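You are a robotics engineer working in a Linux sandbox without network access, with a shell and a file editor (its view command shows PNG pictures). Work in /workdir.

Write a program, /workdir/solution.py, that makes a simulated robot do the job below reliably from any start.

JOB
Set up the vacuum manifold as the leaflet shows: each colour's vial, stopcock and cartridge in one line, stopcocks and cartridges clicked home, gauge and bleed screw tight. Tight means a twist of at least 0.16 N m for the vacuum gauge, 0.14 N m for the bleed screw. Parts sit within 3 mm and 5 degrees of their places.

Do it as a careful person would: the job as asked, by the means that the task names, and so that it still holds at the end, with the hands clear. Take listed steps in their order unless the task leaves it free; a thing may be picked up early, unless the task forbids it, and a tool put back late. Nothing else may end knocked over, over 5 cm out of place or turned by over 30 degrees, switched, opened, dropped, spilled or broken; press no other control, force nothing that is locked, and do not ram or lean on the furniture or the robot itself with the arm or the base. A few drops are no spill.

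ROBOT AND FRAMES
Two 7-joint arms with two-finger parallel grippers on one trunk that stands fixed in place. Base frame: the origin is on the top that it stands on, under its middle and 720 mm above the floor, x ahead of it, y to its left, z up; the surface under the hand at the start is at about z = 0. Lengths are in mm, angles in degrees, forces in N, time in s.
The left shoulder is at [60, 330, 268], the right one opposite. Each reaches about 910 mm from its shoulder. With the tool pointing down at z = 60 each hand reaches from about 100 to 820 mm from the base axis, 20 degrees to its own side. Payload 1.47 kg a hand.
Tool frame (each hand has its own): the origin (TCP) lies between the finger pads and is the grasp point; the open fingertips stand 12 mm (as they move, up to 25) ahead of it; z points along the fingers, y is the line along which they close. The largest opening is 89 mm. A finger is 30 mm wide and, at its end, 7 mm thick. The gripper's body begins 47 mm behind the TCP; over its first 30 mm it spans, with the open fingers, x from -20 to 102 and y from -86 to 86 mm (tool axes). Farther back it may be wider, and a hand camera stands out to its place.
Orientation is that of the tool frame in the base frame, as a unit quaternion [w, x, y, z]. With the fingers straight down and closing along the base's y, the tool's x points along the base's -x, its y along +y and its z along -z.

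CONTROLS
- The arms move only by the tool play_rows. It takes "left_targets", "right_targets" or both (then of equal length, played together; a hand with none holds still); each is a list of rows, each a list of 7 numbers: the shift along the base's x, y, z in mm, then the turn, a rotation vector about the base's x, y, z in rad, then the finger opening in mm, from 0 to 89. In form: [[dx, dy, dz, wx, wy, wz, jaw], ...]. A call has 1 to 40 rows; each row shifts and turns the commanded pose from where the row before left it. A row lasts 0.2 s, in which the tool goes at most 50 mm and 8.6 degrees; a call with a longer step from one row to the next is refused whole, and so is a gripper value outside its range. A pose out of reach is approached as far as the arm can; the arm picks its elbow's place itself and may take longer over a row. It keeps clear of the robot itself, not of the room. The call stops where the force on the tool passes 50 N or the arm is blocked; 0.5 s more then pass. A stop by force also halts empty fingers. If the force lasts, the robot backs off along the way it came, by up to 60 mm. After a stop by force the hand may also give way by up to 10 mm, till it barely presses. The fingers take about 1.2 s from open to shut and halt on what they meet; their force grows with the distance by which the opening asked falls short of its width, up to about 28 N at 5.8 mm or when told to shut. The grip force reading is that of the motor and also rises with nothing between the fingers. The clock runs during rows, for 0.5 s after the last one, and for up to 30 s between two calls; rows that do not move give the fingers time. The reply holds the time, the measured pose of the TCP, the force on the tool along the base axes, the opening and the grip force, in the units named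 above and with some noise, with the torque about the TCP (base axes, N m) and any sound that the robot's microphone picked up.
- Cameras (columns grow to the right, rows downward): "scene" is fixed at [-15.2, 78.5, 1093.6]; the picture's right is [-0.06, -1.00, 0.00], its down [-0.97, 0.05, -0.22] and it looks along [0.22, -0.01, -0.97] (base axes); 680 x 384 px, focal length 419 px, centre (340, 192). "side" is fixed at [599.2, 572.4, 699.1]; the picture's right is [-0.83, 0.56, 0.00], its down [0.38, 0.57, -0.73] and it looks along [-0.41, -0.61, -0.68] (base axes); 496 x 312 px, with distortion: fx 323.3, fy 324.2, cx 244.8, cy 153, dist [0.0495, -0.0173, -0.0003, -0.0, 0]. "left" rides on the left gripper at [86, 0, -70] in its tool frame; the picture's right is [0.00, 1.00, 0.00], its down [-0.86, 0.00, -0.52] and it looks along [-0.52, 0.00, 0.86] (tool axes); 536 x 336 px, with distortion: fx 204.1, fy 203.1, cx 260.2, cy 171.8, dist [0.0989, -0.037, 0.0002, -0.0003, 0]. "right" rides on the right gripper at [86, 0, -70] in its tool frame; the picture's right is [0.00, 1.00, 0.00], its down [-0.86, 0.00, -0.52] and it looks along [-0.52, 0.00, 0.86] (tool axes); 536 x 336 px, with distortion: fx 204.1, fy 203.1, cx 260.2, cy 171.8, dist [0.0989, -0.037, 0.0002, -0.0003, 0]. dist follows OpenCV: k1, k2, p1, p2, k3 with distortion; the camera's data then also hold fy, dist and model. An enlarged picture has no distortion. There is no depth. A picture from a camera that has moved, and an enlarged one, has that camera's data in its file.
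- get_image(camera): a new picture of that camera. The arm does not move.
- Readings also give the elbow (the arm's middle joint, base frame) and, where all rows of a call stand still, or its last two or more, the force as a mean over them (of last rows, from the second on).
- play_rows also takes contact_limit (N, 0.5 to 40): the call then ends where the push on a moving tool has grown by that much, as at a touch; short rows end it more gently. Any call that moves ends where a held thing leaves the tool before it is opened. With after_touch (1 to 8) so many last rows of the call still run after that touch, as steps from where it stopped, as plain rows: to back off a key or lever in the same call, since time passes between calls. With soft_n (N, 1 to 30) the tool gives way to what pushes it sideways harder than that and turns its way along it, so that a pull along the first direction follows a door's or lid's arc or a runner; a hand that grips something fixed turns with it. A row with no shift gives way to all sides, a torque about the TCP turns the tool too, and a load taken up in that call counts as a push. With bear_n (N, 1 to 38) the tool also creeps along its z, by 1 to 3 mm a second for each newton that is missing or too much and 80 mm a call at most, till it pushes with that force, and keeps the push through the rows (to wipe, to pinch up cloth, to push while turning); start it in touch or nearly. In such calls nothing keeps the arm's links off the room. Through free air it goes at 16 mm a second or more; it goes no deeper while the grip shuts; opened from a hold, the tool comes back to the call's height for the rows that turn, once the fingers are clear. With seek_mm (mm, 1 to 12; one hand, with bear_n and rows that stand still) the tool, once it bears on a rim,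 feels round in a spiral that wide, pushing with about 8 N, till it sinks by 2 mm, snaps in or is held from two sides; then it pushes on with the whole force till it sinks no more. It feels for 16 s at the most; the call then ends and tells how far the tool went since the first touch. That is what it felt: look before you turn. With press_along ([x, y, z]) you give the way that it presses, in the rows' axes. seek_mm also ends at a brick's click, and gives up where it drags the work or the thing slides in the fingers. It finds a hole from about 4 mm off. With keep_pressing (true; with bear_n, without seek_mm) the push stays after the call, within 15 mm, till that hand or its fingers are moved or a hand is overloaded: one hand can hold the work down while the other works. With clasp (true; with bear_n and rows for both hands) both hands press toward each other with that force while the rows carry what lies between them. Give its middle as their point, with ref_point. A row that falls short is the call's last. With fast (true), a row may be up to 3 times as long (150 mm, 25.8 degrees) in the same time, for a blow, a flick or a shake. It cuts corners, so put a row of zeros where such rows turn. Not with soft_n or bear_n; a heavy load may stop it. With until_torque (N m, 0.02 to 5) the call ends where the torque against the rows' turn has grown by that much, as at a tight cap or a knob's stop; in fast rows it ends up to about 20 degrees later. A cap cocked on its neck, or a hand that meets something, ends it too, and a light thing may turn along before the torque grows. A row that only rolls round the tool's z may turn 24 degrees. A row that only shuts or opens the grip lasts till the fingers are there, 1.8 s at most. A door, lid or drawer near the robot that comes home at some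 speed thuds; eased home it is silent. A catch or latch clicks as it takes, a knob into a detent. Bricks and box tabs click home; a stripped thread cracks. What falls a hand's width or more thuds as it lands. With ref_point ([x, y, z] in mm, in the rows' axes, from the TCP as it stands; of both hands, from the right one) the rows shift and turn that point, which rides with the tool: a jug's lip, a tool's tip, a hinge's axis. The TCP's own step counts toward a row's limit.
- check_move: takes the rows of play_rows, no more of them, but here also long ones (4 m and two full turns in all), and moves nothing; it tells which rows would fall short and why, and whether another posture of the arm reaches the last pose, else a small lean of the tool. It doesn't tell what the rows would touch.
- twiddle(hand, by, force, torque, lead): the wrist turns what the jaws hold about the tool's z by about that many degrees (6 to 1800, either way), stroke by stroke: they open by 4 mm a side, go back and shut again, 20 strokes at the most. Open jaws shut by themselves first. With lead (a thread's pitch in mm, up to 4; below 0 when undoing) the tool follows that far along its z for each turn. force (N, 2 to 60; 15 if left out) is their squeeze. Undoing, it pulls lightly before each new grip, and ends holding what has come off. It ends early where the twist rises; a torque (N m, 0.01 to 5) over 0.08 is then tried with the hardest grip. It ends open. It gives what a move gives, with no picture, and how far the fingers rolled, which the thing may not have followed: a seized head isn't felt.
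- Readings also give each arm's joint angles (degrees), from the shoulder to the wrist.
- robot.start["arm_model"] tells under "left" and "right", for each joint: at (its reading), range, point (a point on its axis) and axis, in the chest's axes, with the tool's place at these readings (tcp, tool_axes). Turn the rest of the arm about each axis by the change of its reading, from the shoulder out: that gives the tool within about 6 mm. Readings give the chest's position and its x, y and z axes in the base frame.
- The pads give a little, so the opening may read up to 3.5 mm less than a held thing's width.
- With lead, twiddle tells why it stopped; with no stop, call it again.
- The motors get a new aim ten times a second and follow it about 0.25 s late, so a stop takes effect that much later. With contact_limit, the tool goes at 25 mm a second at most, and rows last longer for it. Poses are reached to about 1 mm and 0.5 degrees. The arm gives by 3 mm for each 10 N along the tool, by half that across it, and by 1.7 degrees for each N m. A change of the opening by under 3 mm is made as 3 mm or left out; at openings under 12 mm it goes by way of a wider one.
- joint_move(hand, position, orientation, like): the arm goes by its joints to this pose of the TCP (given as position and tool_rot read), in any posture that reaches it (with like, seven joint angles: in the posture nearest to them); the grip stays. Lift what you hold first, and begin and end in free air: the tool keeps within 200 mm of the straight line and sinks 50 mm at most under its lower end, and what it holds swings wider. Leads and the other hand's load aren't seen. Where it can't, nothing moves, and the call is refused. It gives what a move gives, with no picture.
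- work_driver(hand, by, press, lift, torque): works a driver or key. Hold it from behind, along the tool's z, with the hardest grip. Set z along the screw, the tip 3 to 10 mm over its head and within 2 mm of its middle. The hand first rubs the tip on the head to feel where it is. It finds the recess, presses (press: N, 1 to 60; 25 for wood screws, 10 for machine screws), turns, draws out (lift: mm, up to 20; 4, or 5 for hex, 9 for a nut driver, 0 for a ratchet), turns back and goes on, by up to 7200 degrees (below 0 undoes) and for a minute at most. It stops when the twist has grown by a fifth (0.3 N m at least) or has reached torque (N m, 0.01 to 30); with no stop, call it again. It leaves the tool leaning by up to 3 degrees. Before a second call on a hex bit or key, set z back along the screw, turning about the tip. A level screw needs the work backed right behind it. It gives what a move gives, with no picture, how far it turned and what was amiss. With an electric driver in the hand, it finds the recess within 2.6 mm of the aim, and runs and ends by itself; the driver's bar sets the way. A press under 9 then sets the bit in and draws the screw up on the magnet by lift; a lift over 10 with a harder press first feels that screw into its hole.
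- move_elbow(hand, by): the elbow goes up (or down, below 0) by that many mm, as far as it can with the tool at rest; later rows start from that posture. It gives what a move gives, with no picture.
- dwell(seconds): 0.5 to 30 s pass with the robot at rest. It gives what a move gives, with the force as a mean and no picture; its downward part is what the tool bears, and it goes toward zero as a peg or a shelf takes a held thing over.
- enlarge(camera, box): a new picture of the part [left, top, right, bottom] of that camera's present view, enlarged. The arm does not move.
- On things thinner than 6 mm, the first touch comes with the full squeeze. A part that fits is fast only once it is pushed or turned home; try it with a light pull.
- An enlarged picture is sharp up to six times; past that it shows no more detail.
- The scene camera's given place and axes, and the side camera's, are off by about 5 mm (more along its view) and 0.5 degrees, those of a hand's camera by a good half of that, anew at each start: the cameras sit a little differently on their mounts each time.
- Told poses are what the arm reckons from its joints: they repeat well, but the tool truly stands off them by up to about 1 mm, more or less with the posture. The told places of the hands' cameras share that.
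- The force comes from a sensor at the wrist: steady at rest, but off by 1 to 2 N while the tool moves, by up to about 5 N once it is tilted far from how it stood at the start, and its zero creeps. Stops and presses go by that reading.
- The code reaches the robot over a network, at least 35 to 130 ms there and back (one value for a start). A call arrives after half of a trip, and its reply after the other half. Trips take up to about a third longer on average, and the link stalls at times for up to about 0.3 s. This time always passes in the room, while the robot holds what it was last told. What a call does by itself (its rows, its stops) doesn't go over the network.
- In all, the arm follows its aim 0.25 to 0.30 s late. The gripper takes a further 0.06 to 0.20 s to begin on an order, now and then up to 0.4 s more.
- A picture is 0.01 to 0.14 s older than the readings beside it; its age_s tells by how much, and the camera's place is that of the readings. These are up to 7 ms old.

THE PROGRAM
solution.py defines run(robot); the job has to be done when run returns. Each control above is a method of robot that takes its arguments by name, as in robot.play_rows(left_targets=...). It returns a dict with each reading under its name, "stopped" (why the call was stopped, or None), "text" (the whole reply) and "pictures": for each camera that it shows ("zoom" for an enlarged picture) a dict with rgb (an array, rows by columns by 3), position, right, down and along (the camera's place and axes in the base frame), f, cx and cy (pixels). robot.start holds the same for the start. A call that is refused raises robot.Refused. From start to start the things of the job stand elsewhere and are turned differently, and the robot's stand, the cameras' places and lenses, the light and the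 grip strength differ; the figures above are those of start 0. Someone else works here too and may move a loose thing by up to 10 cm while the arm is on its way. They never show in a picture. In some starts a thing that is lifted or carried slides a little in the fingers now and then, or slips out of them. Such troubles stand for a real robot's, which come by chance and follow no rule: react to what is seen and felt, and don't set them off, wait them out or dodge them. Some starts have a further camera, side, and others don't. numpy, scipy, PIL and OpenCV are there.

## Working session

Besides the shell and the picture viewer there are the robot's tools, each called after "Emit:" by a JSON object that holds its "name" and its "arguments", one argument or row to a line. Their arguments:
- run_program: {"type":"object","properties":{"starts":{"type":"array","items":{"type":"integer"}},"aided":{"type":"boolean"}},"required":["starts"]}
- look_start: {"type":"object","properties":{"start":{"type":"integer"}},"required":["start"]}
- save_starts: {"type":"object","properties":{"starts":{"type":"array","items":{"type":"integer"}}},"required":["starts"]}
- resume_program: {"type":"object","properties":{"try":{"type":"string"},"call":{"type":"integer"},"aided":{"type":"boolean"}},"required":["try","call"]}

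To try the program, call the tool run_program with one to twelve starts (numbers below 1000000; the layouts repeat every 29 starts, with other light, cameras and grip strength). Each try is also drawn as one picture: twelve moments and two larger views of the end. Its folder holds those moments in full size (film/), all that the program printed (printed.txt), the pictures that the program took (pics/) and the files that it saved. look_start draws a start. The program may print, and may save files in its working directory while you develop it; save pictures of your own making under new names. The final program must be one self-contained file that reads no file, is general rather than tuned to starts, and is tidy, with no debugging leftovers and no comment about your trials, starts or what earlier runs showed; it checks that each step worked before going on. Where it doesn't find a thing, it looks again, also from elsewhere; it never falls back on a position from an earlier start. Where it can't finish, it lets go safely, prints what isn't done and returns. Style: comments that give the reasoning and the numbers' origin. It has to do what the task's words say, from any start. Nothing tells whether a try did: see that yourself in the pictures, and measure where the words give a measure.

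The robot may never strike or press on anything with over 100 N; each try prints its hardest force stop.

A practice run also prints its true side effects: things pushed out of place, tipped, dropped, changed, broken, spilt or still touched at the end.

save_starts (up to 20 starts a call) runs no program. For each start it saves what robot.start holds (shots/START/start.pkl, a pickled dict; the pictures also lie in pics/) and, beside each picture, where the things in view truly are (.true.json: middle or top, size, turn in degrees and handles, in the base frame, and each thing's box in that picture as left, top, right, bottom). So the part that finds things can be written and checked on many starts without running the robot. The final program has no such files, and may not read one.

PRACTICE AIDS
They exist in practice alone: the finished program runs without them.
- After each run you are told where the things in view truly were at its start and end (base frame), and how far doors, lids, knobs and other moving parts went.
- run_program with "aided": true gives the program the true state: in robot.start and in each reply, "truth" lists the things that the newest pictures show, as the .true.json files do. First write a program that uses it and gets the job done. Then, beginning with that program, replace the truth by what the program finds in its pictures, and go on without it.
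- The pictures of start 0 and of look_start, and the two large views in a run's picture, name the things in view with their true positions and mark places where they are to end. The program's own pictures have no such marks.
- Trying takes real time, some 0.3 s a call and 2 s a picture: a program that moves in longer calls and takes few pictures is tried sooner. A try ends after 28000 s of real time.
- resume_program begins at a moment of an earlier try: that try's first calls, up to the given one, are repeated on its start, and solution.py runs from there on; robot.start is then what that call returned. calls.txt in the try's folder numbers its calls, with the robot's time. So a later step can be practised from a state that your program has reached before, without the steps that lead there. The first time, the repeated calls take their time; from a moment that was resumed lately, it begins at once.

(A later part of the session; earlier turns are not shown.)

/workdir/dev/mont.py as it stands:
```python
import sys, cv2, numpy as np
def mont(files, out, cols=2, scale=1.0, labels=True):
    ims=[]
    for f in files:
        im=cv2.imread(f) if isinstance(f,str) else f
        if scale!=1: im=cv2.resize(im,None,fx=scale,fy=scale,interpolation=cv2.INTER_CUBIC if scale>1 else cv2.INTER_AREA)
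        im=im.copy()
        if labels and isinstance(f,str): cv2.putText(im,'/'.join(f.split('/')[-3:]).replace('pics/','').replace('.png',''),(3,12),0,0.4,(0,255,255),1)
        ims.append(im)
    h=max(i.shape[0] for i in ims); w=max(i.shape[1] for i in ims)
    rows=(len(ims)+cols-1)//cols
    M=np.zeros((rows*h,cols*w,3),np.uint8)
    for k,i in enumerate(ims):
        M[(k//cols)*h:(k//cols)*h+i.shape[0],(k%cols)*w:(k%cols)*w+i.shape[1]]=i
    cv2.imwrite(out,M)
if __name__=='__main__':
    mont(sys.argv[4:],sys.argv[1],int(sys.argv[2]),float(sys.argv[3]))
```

```bash
cd /workdir; ls -ld --time-style=full-iso runs/* | tail -4; for d in $(ls -d runs/* | tail -4); do cat $d/log.txt | cut -c1-150; done; python3 dev/mont.py view/a.png 3 1 $(for d in $(ls -d runs/* | tail -4); do ls $d/pics/*{left,right}.png | grep -v 000_; done)
```

```text
drwxr-xr-x 4 agent agent 4096 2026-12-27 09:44:01.185224850 +0000 runs/011_start11
drwxr-xr-x 4 agent agent 4096 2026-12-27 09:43:59.693224917 +0000 runs/011_start12
drwxr-xr-x 4 agent agent 4096 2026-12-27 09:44:02.385224797 +0000 runs/011_start27
drwxr-xr-x 4 agent agent 4096 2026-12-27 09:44:00.997224859 +0000 runs/011_start3
jgo right dt 3.9 maxdq 153.8 err [1.67, -0.01, -1.13, 0.04, -0.41, -0.1, 0.4] [0.1, 0.0, -0.3] None
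jgo left dt 4.1 maxdq 169.7 err [-1.23, 0.09, 0.77, -0.06, 0.49, 0.1, -0.3] [0.0, -0.2, -0.2] None
jgo right dt 5.7 maxdq 176.4 err [2.05, -0.23, -1.12, 0.1, -0.84, 0.01, 0.9] [-0.2, 0.0, -0.5] None
jgo right dt 3.8 maxdq 154.2 err [0.27, 0.09, -0.03, -0.06, -0.21, -0.1, 0.1] [0.7, 0.3, 0.0] None
jgo left dt 3.9 maxdq 158.5 err [-1.53, -0.11, 0.97, 0.04, 0.49, -0.1, -0.5] [-0.2, -0.1, 0.2] None
jgo right dt 5.1 maxdq 176.0 err [-0.55, -0.03, 0.38, 0.1, 0.16, -0.09, -0.1] [0.0, 0.3, -0.5] None
jgo right dt 3.9 maxdq 155.7 err [1.37, -0.01, -0.93, -0.06, -0.41, -0.1, 0.5] [0.4, 0.4, 0.7] None
jgo left dt 3.8 maxdq 153.6 err [-0.53, -0.21, 0.47, 0.24, 0.09, -0.3, -0.1] [-0.1, -0.3, -0.2] None
jgo right dt 5.9 maxdq 176.4 err [-0.45, -0.23, 0.18, 0.2, 0.16, -0.19, -0.5] [-0.5, -0.3, -0.1] None
jgo right dt 3.8 maxdq 153.9 err [0.17, -0.01, -0.03, 0.04, -0.11, 0.1, 0.3] [-0.4, -0.2, -0.2] None
jgo left dt 3.9 maxdq 157.2 err [-0.43, -0.11, 0.37, 0.14, 0.09, 0.0, 0.1] [-0.2, 0.0, -0.1] None
jgo right dt 5.0 maxdq 176.2 err [-0.65, -0.13, 0.48, 0.2, 0.16, -0.09, -0.2] [-0.7, 0.0, -0.3] None
```

View /workdir/view/a.png

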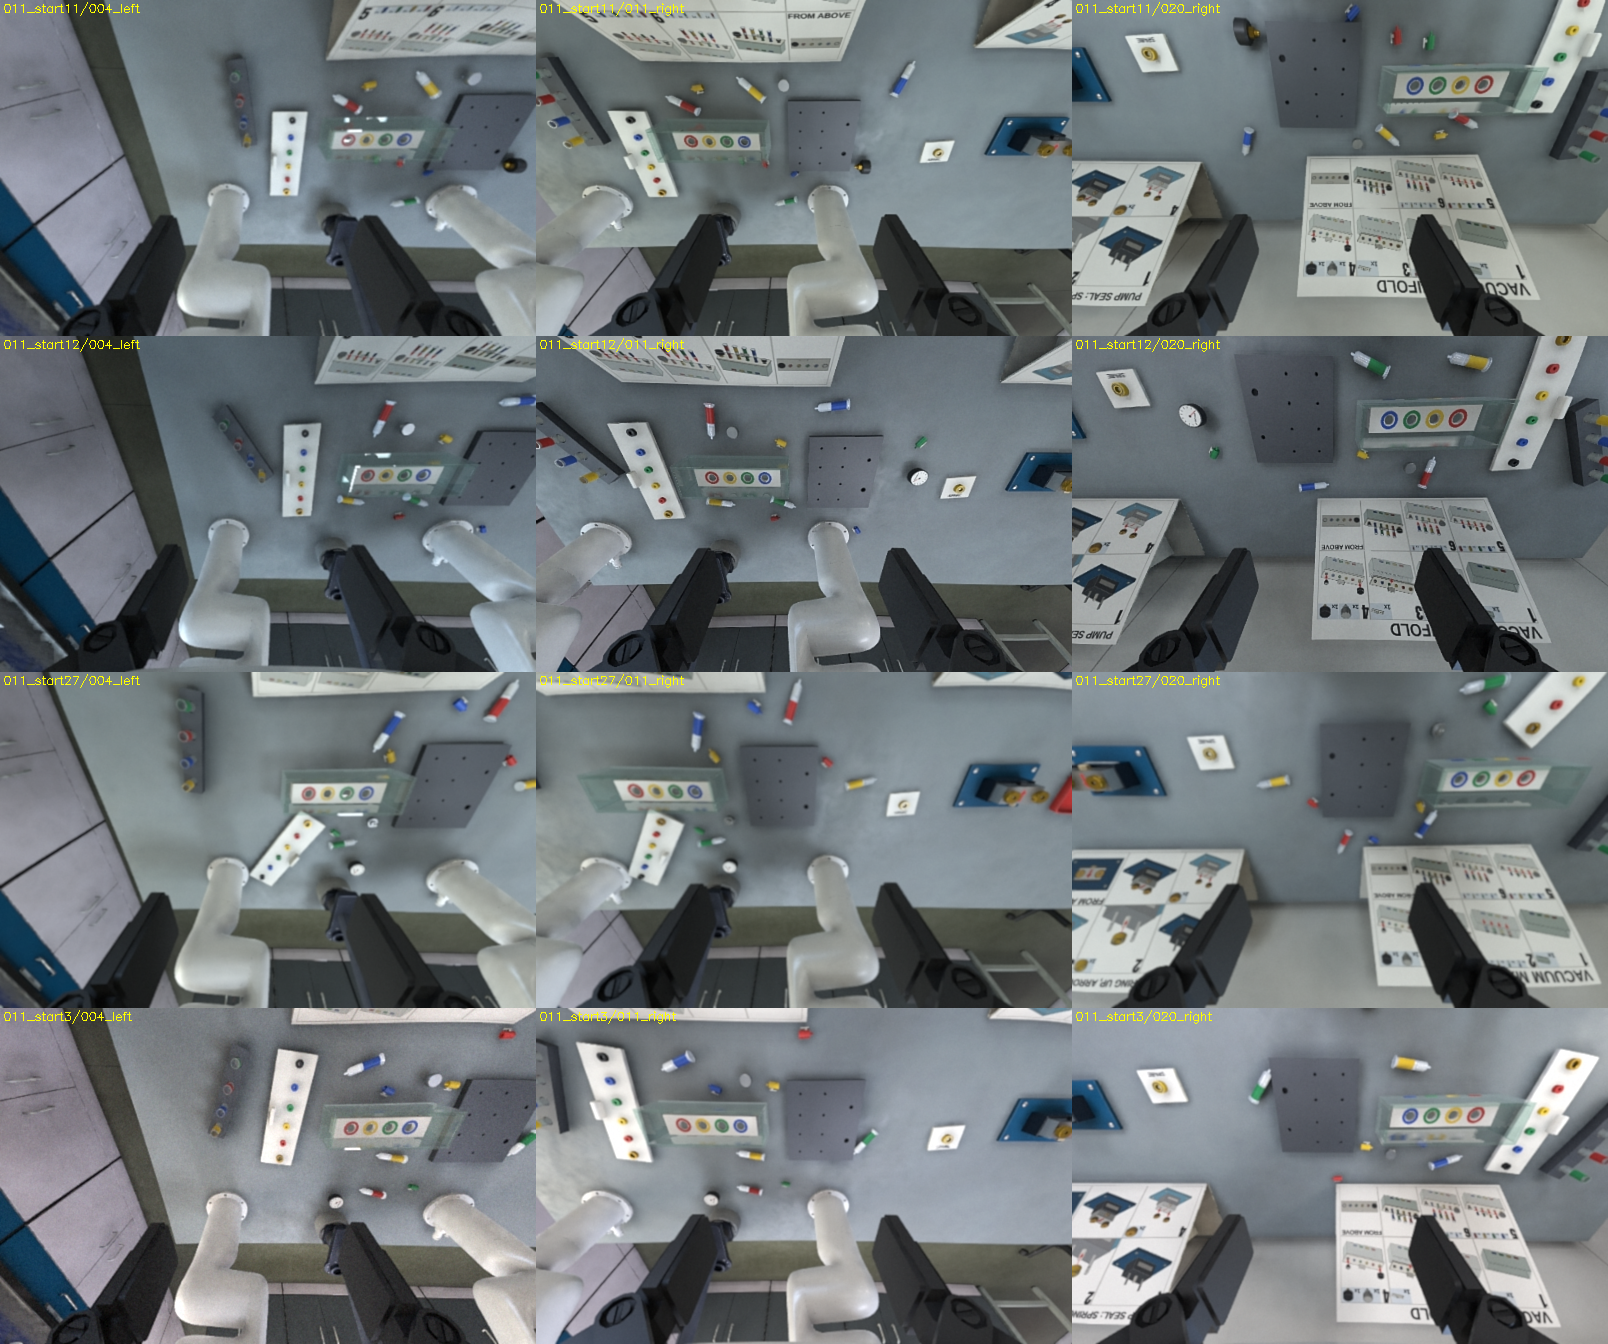

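```bash
cd /workdir && ls dev runs && cat dev/elib.py dev/ekin.py
```

```text
dev:
e1.py
e2.py
e3.py
e4.py
e5.py
e6.py
e7.py
ekin.py
elib.py
geo.py
kin0.py
mk.sh
mont.py
truth.py

runs:
003_start0
004_start0
005_start0
006_start0
007_start0
008_start0
009_start0
010_start0
011_start11
011_start12
011_start27
011_start3
import numpy as np, cv2, pickle
from scipy.spatial.transform import Rotation as Rot
LOG=open('log.txt','w')
def log(*a):
    print(*[np.round(x,2).tolist() if isinstance(x,np.ndarray) else (round(x,3) if isinstance(x,float) else x) for x in a],file=LOG,flush=True)
def rot(axis,deg):
    a=np.array({'x':[1,0,0],'y':[0,1,0],'z':[0,0,1]}[axis] if isinstance(axis,str) else axis,float)
    return Rot.from_rotvec(a/np.linalg.norm(a)*np.radians(deg)).as_matrix()
R0=np.diag([-1.,1,-1])
def down(yaw=0,tilt=0):
    # tilt>0: camera side goes up (hand leans away from camera)
    return rot('z',yaw)@R0@rot('y',tilt)
def q2R(q): return Rot.from_quat([q[1],q[2],q[3],q[0]]).as_matrix()
def R2q(R):
    q=Rot.from_matrix(R).as_quat(); return [float(q[3]),float(q[0]),float(q[1]),float(q[2])]
class B:
    def __init__(s,robot):
        s.r=robot; s.s=dict(robot.start); s.jaw={h:min(89,s.s[h+'_finger_gap']) for h in('left','right')}; s.pics=[]; s.truth={}
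        s.up(robot.start)
    def up(s,r):
        s.s.update(r); s.last=r
        for t in r.get('truth',[]) or []:
            s.truth[t['name']]=t
        return r
    def pose(s,h): return np.array(s.s[h+'_position']),q2R(s.s[h+'_tool_rot'])
    def state(s,h,tag=''):
        p,R=s.pose(h)
        extra=[l for l in s.last['text'].split('\n') if not l.startswith(('left_','right_','chest','time','truth','left joints','right joints'))]
        log(tag,h,'t',s.s['time'],p,'z',R[:,2],'F',s.s[h+'_ft_force'],'T',s.s[h+'_wrist_torque'],'gap',s.s[h+'_finger_gap'],s.s[h+'_gripper_force'],extra)
    def rows(s,h,p,R,jaw=None,step=40,astep=8):
        p0,Ra=s.pose(h)
        if p is None: p=p0
        if R is None: R=Ra
        if jaw is not None: s.jaw[h]=jaw
        d=np.array(p,float)-p0; w=Rot.from_matrix(R@Ra.T).as_rotvec()
        n=int(max(1,np.ceil(np.linalg.norm(d)/step),np.ceil(np.degrees(np.linalg.norm(w))/astep)))
        return [[*map(float,d/n),*map(float,w/n),float(s.jaw[h])]]*n
    def play(s,h,rows,**kw):
        for i in range(0,len(rows),40):
            r=s.up(s.r.play_rows(**{h+'_targets':rows[i:i+40]},**kw))
            if r['stopped']: break
        return r
    def go(s,h,p=None,R=None,jaw=None,step=40,astep=8,**kw):
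        return s.play(h,s.rows(h,p,R,jaw,step,astep),**kw)
    def by(s,h,d,**kw):
        return s.go(h,s.pose(h)[0]+np.array(d,float),**kw)
    def grip(s,h,jaw):
        s.jaw[h]=jaw
        return s.play(h,[[0,0,0,0,0,0,jaw]])
    def jm(s,h,p,R,**kw):
        return s.up(s.r.joint_move(hand=h,position=[float(x) for x in p],orientation=R2q(R),**kw))
    def pic(s,cam):
        r=s.up(s.r.get_image(camera=cam)); return r['pictures'][cam]
    def cams(s,cam):
        s._c=getattr(s,'_c',dict(s.r.start['pictures']))
        if cam not in s._c: s._c[cam]=s.pic(cam)
        return s._c[cam]
    def cam(s,cam):
        c=s.cams(cam)
        if cam in('left','right'):
            p,R=s.pose(cam)
            a=np.radians(31.2)
            return dict(c,position=p+R@np.array([86.5,0,-70]),right=R[:,1],down=R@np.array([-np.cos(a),0,-np.sin(a)]),along=R@np.array([-np.sin(a),0,np.cos(a)]))
        return c
    def zoom(s,cam,P,k=4):
        c=s.cam(cam); d=np.array(P,float)-c['position']; z=d@c['along']
        u=c['cx']+c['f']*(d@c['right'])/z; v=c['cy']+c['f']*(d@c['down'])/z
        H,W=c['rgb'].shape[:2]; w=W/k; hh=H/k
        l=min(max(u-w/2,0),W-w); t=min(max(v-hh/2,0),H-hh)
        r=s.up(s.r.enlarge(camera=cam,box=[int(l),int(t),int(l+w),int(t+hh)])); return r['pictures']['zoom']
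UP=np.array([52.5,0,293.]); FORE=np.array([-77.5,0,342.5]); HANDV=np.array([-76,0,246.8]); FLIP=np.diag([-1.,-1,1])
LIM=np.radians([[-175,175],[-116,118],[-175,175],[-3,181],[-175,175],[-95,178],[-175,175]])
SH={'left':np.array([60,330,268.]),'right':np.array([60,-330,268.])}
SG={'left':np.array([-1,1,-1,1,-1,1,-1]),'right':np.ones(7)}
def Rz(a):
    a=np.asarray(a,float);c,s,o=np.cos(a),np.sin(a),np.zeros_like(a)
    return np.stack([c,-s,o,s,c,o,o,o,o+1],-1).reshape(a.shape+(3,3))
def Ry(a):
    a=np.asarray(a,float);c,s,o=np.cos(a),np.sin(a),np.zeros_like(a)
    return np.stack([c,o,s,o,o+1,o,-s,o,c],-1).reshape(a.shape+(3,3))
def fk(h,q):
    R3=Rz(q[...,0])@Ry(q[...,1])@Rz(q[...,2]); E=SH[h]+R3@UP; R4=R3@Ry(q[...,3]); W=E+R4@FORE
    R6=R4@Rz(q[...,4])@Ry(q[...,5]); return W+R6@HANDV,R6@Rz(q[...,6])@FLIP,E,W
def ik(h,p,R):
    q7=np.radians(np.arange(-170,171,2.)); R6=R@FLIP@Rz(-q7); e=np.array(p,float)-R6@HANDV-SH[h]; n=R6[:,:,1]
    D=np.linalg.norm(e,axis=1); Lu,Lv=np.linalg.norm(UP),np.linalg.norm(FORE)
    with np.errstate(invalid='ignore'):
        q4=np.arccos((D*D-Lu*Lu-Lv*Lv)/(2*Lu*Lv))+np.arctan2(UP[0],UP[2])-np.arctan2(FORE[0],FORE[2])
        w=Ry(-q4)@UP+FORE; ep=e-(e*n).sum(1)[:,None]*n; L=np.linalg.norm(ep,axis=1); ep/=L[:,None]; a=w[:,2]/L; b=np.sqrt(1-a*a)
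    out=[]
    for s in(1,-1):
        f=a[:,None]*ep+s*b[:,None]*np.cross(n,ep); x=(e-w[:,2:]*f)/w[:,:1]
        R4=np.stack([x,np.cross(f,x),f],-1); R3=R4@Ry(-q4); M=R4.transpose(0,2,1)@R6
        q5=np.arctan2(-M[:,0,1],M[:,1,1]); q6=np.arctan2(-M[:,2,0],M[:,2,2])
        for t in(1,-1):
            q2=t*np.arccos(np.clip(R3[:,2,2],-1,1)); q1=np.arctan2(t*R3[:,1,2],t*R3[:,0,2]); q3=np.arctan2(t*R3[:,2,1],-t*R3[:,2,0])
            out.append(np.stack([q1,q2,q3,q4,q5,q6,q7],1))
    q=np.concatenate(out); m=np.radians(4)
    return q[((q>LIM[:,0]+m)&(q<LIM[:,1]-m)).all(1)]
def best(h,p,R):
    q=ik(h,p,R)
    if not len(q): return None
    c=(q[:,2]**2+0.5*q[:,4]**2+0.05*q[:,6]**2+0.1*q[:,0]**2)
    return q[np.argmin(c)]
def jgo(b,h,p,R):
    q=best(h,p,R); t=b.s['time']; q0=np.array(b.s[h+'_joint angles'])
    r=b.jm(h,p,R,like=[float(x) for x in np.degrees(q)*SG[h]])
    log('jgo',h,'dt',b.s['time']-t,'maxdq',float(np.abs(np.degrees(q)*SG[h]-q0).max()),'err',np.array(b.s[h+'_joint angles'])-np.degrees(q)*SG[h],b.pose(h)[0]-p,r['stopped'])
```

```bash
cd /workdir && cat dev/geo.py dev/truth.py dev/mont.py dev/mk.sh; cat dev/e5.py dev/e6.py
```

```text
import json, numpy as np, cv2
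def load(f):
    c=json.load(open(f.replace('.png','.json')))
    for k in('position','right','down','along'): c[k]=np.array(c[k],float)
    c['bgr']=cv2.imread(f); c['rgb']=c['bgr'][...,::-1].copy(); return c
def proj(c,P):
    d=np.asarray(P,float)-c['position']; z=d@c['along']; x=d@c['right']/z; y=d@c['down']/z
    if 'dist' in c:
        k1,k2,p1,p2,k3=c['dist']; r=x*x+y*y; s=1+k1*r+k2*r*r+k3*r**3
        x,y=x*s+2*p1*x*y+p2*(r+2*x*x), y*s+p1*(r+2*y*y)+2*p2*x*y
    return np.stack([c['cx']+c['f']*x,c['cy']+c.get('fy',c['f'])*y],-1)
def ortho(c,o,ex,ey,w,h,res):
    u,v=np.meshgrid(np.arange(-w/2,w/2,res),np.arange(-h/2,h/2,res))
    P=np.array(o,float)+u[...,None]*np.array(ex,float)+v[...,None]*np.array(ey,float)
    uv=proj(c,P).astype(np.float32)
    return cv2.remap(c['bgr'],uv[...,0]-.5,uv[...,1]-.5,cv2.INTER_CUBIC)
def grid(im,res,step=10):
    im=im.copy();h,w=im.shape[:2]
    for k in range(-40,41):
        x=int(round(w/2+k*step/res)); y=int(round(h/2+k*step/res))
        if 0<=x<w:
            cv2.line(im,(x,0),(x,8),(0,0,255),1); cv2.putText(im,str(k*step),(x-8,20),0,0.33,(0,0,255))
            im[::6,x]=(255,255,0)
        if 0<=y<h:
            cv2.line(im,(0,y),(8,y),(0,0,255),1); cv2.putText(im,str(k*step),(10,y+4),0,0.33,(0,0,255))
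            im[y,::6]=(255,255,0)
    return im
import json,glob
def truth(i):
    T={}
    for f in glob.glob(f'/workdir/shots/{i}/pics/*.true.json'):
        for t in json.load(open(f))['things']:
            T[t['name']]=t
    return T
if __name__=='__main__':
    import pickle,os
    for i in range(29):
        T=truth(i)
        d=pickle.load(open(f'/workdir/shots/{i}/start.pkl','rb'))
        print(i,'cams',list(d['pictures']),'L',d['left_position'],'R',d['right_position'],'sh',d['arm_model']['left']['point'][0],d['chest position'], 'sc',d['pictures']['scene']['position'],d['pictures']['scene']['f'])
        s=''
        for n in sorted(T):
            t=T[n]
            nm=''.join(w[:2] if k else w[0] for k,w in enumerate(n.split()))
            if 'vial' in n and not ('green' in n or 'yellow' in n): continue
            s+=f"{nm}({t['centre'][0]:.0f},{t['centre'][1]:.0f},{t['centre'][2]:.0f};{t['yaw']:.0f},{t['tilt']}) "
        print('   ',s)
import sys, cv2, numpy as np
def mont(files, out, cols=2, scale=1.0, labels=True):
    ims=[]
    for f in files:
        im=cv2.imread(f) if isinstance(f,str) else f
        if scale!=1: im=cv2.resize(im,None,fx=scale,fy=scale,interpolation=cv2.INTER_CUBIC if scale>1 else cv2.INTER_AREA)
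        im=im.copy()
        if labels and isinstance(f,str): cv2.putText(im,'/'.join(f.split('/')[-3:]).replace('pics/','').replace('.png',''),(3,12),0,0.4,(0,255,255),1)
        ims.append(im)
    h=max(i.shape[0] for i in ims); w=max(i.shape[1] for i in ims)
    rows=(len(ims)+cols-1)//cols
    M=np.zeros((rows*h,cols*w,3),np.uint8)
    for k,i in enumerate(ims):
        M[(k//cols)*h:(k//cols)*h+i.shape[0],(k%cols)*w:(k%cols)*w+i.shape[1]]=i
    cv2.imwrite(out,M)
if __name__=='__main__':
    mont(sys.argv[4:],sys.argv[1],int(sys.argv[2]),float(sys.argv[3]))
#!/bin/bash
# build an experiment: elib + given file
cat /workdir/dev/elib.py "$@" > /workdir/solution.py
def port(k):
    return np.array([278.5,59.3,0])+rot('z',-91)@np.array([k,-6,0])
def T(p,R):
    M=np.eye(4);M[:3,:3]=R;M[:3,3]=p;return M
def pr(M): return M[:3,3].copy(),M[:3,:3].copy()
def u(d): return np.array([np.cos(np.radians(d)),np.sin(np.radians(d)),0])
inv=np.linalg.inv
def run(robot):
    b=B(robot); A,Bh='right','left'
    # stopcock: part frame origin at tip, z to the top, x to the lever
    z=-u(119); x=u(209); c=np.array([391,-331,6.5])-2.4*x; P=T(c-14*z,np.stack([x,np.cross(z,x),z],1))
    g=P[:3,3]+2*z+2.4*x; g[2]=26.5; R=down(119)
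    jgo(b,A,g+[0,0,150],R); b.grip(A,34); b.zoom(A,c,5); b.go(A,g+[0,0,5]); b.go(A,g); b.grip(A,0); b.state(A,'grip')
    GA=inv(T(*b.pose(A)))@P
    b.by(A,[0,0,150]); b.zoom(A,b.pose(A)[0]+[0,0,-19],5)
    zB=np.array([0,-1,-1])/2**.5; zA=np.array([0,1,-1])/2**.5
    RA=np.stack([-zB,np.cross(zA,-zB),zA],1)
    log(GA)
    if (GA[:3,2]@[1,0,0])<0: RA=RA@rot('z',180)
    pA=np.array([330,-100,280.])
    jgo(b,A,pA,RA); W=T(*b.pose(A))@GA
    RB=np.stack([zA,np.cross(zB,zA),zB],1)
    pB=lambda s: (W@[2.4,0,s+25.5,1])[:3]
    jgo(b,Bh,pB(70),RB); b.grip(Bh,32); b.zoom(Bh,(W@[0,0,20,1])[:3],5); b.zoom(A,(W@[0,0,20,1])[:3],5)
    b.go(Bh,pB(36),RB)
    for s in (30,26,22,20,18,16):
        r=robot.check_move(left_targets=b.rows(Bh,pB(s),RB)); log(s,r['text'][:300])
    b.go(Bh,pB(20),RB,step=3,contact_limit=4); b.state(Bh,'at'); log(pB(20)); b.zoom('side',(W@[0,0,20,1])[:3],6); b.zoom(Bh,(W@[0,0,20,1])[:3],5)
    b.grip(Bh,0); b.state(Bh,'B grip'); b.state(A); GB=inv(T(*b.pose(Bh)))@T(*b.pose(A))@GA
    b.grip(A,32); b.state(Bh,'A open'); b.by(A,-zA*40); b.zoom(Bh,(W@[0,0,20,1])[:3],5); b.zoom(A,(W@[0,0,20,1])[:3],5); log(GB)
    jgo(b,A,[330,-330,250],down(-90))
    R=down(90) if (down(90)@GB[:3,0])[0]<0 else down(270)
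    tip=port(21); p=lambda z: tip+[0,0,z]-R@GB[:3,3]
    jgo(b,Bh,p(190),R); b.go(Bh,p(135),R); b.zoom(Bh,tip+[0,0,125],3);  b.go(Bh,p(116),R); b.zoom('side',tip+[0,0,120],6)
    b.go(Bh,p(95),R,step=1,contact_limit=3); b.state(Bh,'touch'); log((T(*b.pose(Bh))@GB)[:3,3])
    b.zoom('side',tip+[0,0,120],6)
    for f in (6,10,15,20):
        b.play(Bh,[[0,0,0,0,0,0,0]]*6,bear_n=f); b.state(Bh,'bear %d'%f);  log((T(*b.pose(Bh))@GB)[:3,3])
        if 'click' in b.last['text']: break
    b.zoom('side',tip+[0,0,120],6); log(b.truth['green stopcock'])
    b.by(Bh,[0,0,3],step=1); b.state(Bh,'pull')
    b.by(Bh,[0,0,-3],step=1)
    b.go(Bh,None,rot('z',20)@R); b.state(Bh,'turn');b.pic('side'); log(b.truth['green stopcock'])
    b.grip(Bh,30); b.by(Bh,[0,0,40]);b.zoom('side',tip+[0,0,120],6);  log(b.truth['green stopcock'],b.truth['manifold lid'])
def port(k):
    return np.array([279,59.7,0])+rot('z',-90.5)@np.array([k,-6,0])
def T(p,R):
    M=np.eye(4);M[:3,:3]=R;M[:3,3]=p;return M
def u(d): return np.array([np.cos(np.radians(d)),np.sin(np.radians(d)),0])
inv=np.linalg.inv
def run(robot):
    b=B(robot); A,Bh='right','left'
    jgo(b,Bh,[330,200,300],down(200))
    z=-u(-135)*np.cos(.05)+[0,0,.05]; x=u(-45); c=np.array([415,-79,9]); P=T(c-36.5*z,np.stack([x,np.cross(z,x),z],1))
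    g=P[:3,3]+36*z; g[2]=27; R=down(45)
    jgo(b,A,g+[0,0,170],R); b.grip(A,30); b.zoom(A,c,3); b.go(A,g+[0,0,5]); b.go(A,g); b.grip(A,0); b.state(A,'grip')
    GA=inv(T(*b.pose(A)))@P
    b.by(A,[0,0,170]); b.zoom(A,b.pose(A)[0]+[0,0,-19],2)
    zB=np.array([0,-1,-1])/2**.5; zA=np.array([0,1,-1])/2**.5
    RA=np.stack([-zB,np.cross(zA,-zB),zA],1)
    if (GA[:3,2]@[1,0,0])<0: RA=RA@rot('z',180)
    pA=np.array([330,-100,280.])
    jgo(b,A,pA,RA); W=T(*b.pose(A))@GA
    zB=-W[:3,2]; xB=zA-(zA@zB)*zB; xB/=np.linalg.norm(xB)
    RB=np.stack([xB,np.cross(zB,xB),zB],1)
    pB=lambda s: (W@[0,0,s+25.5,1])[:3]
    jgo(b,Bh,pB(110),RB); b.grip(Bh,34); b.zoom(Bh,(W@[0,0,45,1])[:3],3)
    b.go(Bh,pB(78),RB); b.go(Bh,pB(58),RB,step=5,contact_limit=4); b.state(Bh,'at')
    b.grip(Bh,0); b.state(Bh,'B grip'); GB=inv(T(*b.pose(Bh)))@T(*b.pose(A))@GA
    b.grip(A,32); b.by(A,-zA*40); b.zoom(Bh,(W@[0,0,40,1])[:3],3); b.zoom(A,(W@[0,0,40,1])[:3],2); log(GB)
    jgo(b,A,[330,-330,250],down(-90))
    R=down(180)
    tip=port(21)+[1.5,1,0]; p=lambda z: tip+[0,0,z]-R@GB[:3,3]
    jgo(b,Bh,p(190),R); b.go(Bh,p(155),R); b.zoom(Bh,tip+[0,0,165],3);  b.go(Bh,p(137),R); b.zoom('side',tip+[0,0,160],5)
    b.go(Bh,p(126),R,step=1,contact_limit=3); b.state(Bh,'touch'); log((T(*b.pose(Bh))@GB)[:3,3])
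    for f in (6,12,16,20):
        b.play(Bh,[[0,0,0,0,0,0,0]]*6,bear_n=f,soft_n=2); b.state(Bh,'bear %d'%f);  log((T(*b.pose(Bh))@GB)[:3,3])
        if 'snap' in b.last['text']: break
    b.zoom('side',tip+[0,0,160],5)
    b.grip(Bh,34); b.by(Bh,[0,0,60]);b.zoom('side',tip+[0,0,160],5);  log(b.truth['green cartridge'],b.truth['manifold lid'])
    # bleed screw
    h='left'
    jgo(b,h,[200,-150,260],down(0)); b.go(h,[125,-175,140],down(0)); b.zoom(h,[39,-175,20],4); b.state(h,'look')
    b.go(h,[39,-175,140],down(0),jaw=42); b.zoom(h,[39,-175,20],5); b.go(h,[39,-175,42]); b.grip(h,0); b.state(h,'grip'); b.by(h,[0,0,140]); b.zoom(h,b.pose(h)[0]+[0,0,-25],4); b.zoom('scene',b.pose(h)[0]+[0,0,-25],6)
    p=port(105)
    jgo(b,h,p+[0,0,220],down(0)); b.go(h,p+[0,0,160]); b.zoom('side',p+[0,0,120],6); b.zoom(h,p+[0,0,120],4)
    b.go(h,p+[0,0,135],step=2,contact_limit=4); b.state(h,'touch')
    for k in range(5):
        b.play(h,[[0,0,0,0,0,-np.radians(20),0]]*(6 if k==0 else 12),bear_n=4,until_torque=0.1); b.state(h,'roll'); log(b.s[h+'_joint angles'][6])
        if b.last['stopped']: break
        b.grip(h,34); b.play(h,[[0,0,0,0,0,np.radians(24),34]]*10); b.grip(h,0); b.state(h,'regrip')
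    b.up(robot.twiddle(hand=h,by=360,force=15,torque=0.18,lead=1.0)); b.state(h,'twiddle')
    b.jaw[h]=b.s[h+'_finger_gap']; b.by(h,[0,0,60]); b.zoom('side',p+[0,0,120],6); log(b.truth['bleed screw'],b.truth['manifold lid'])
```

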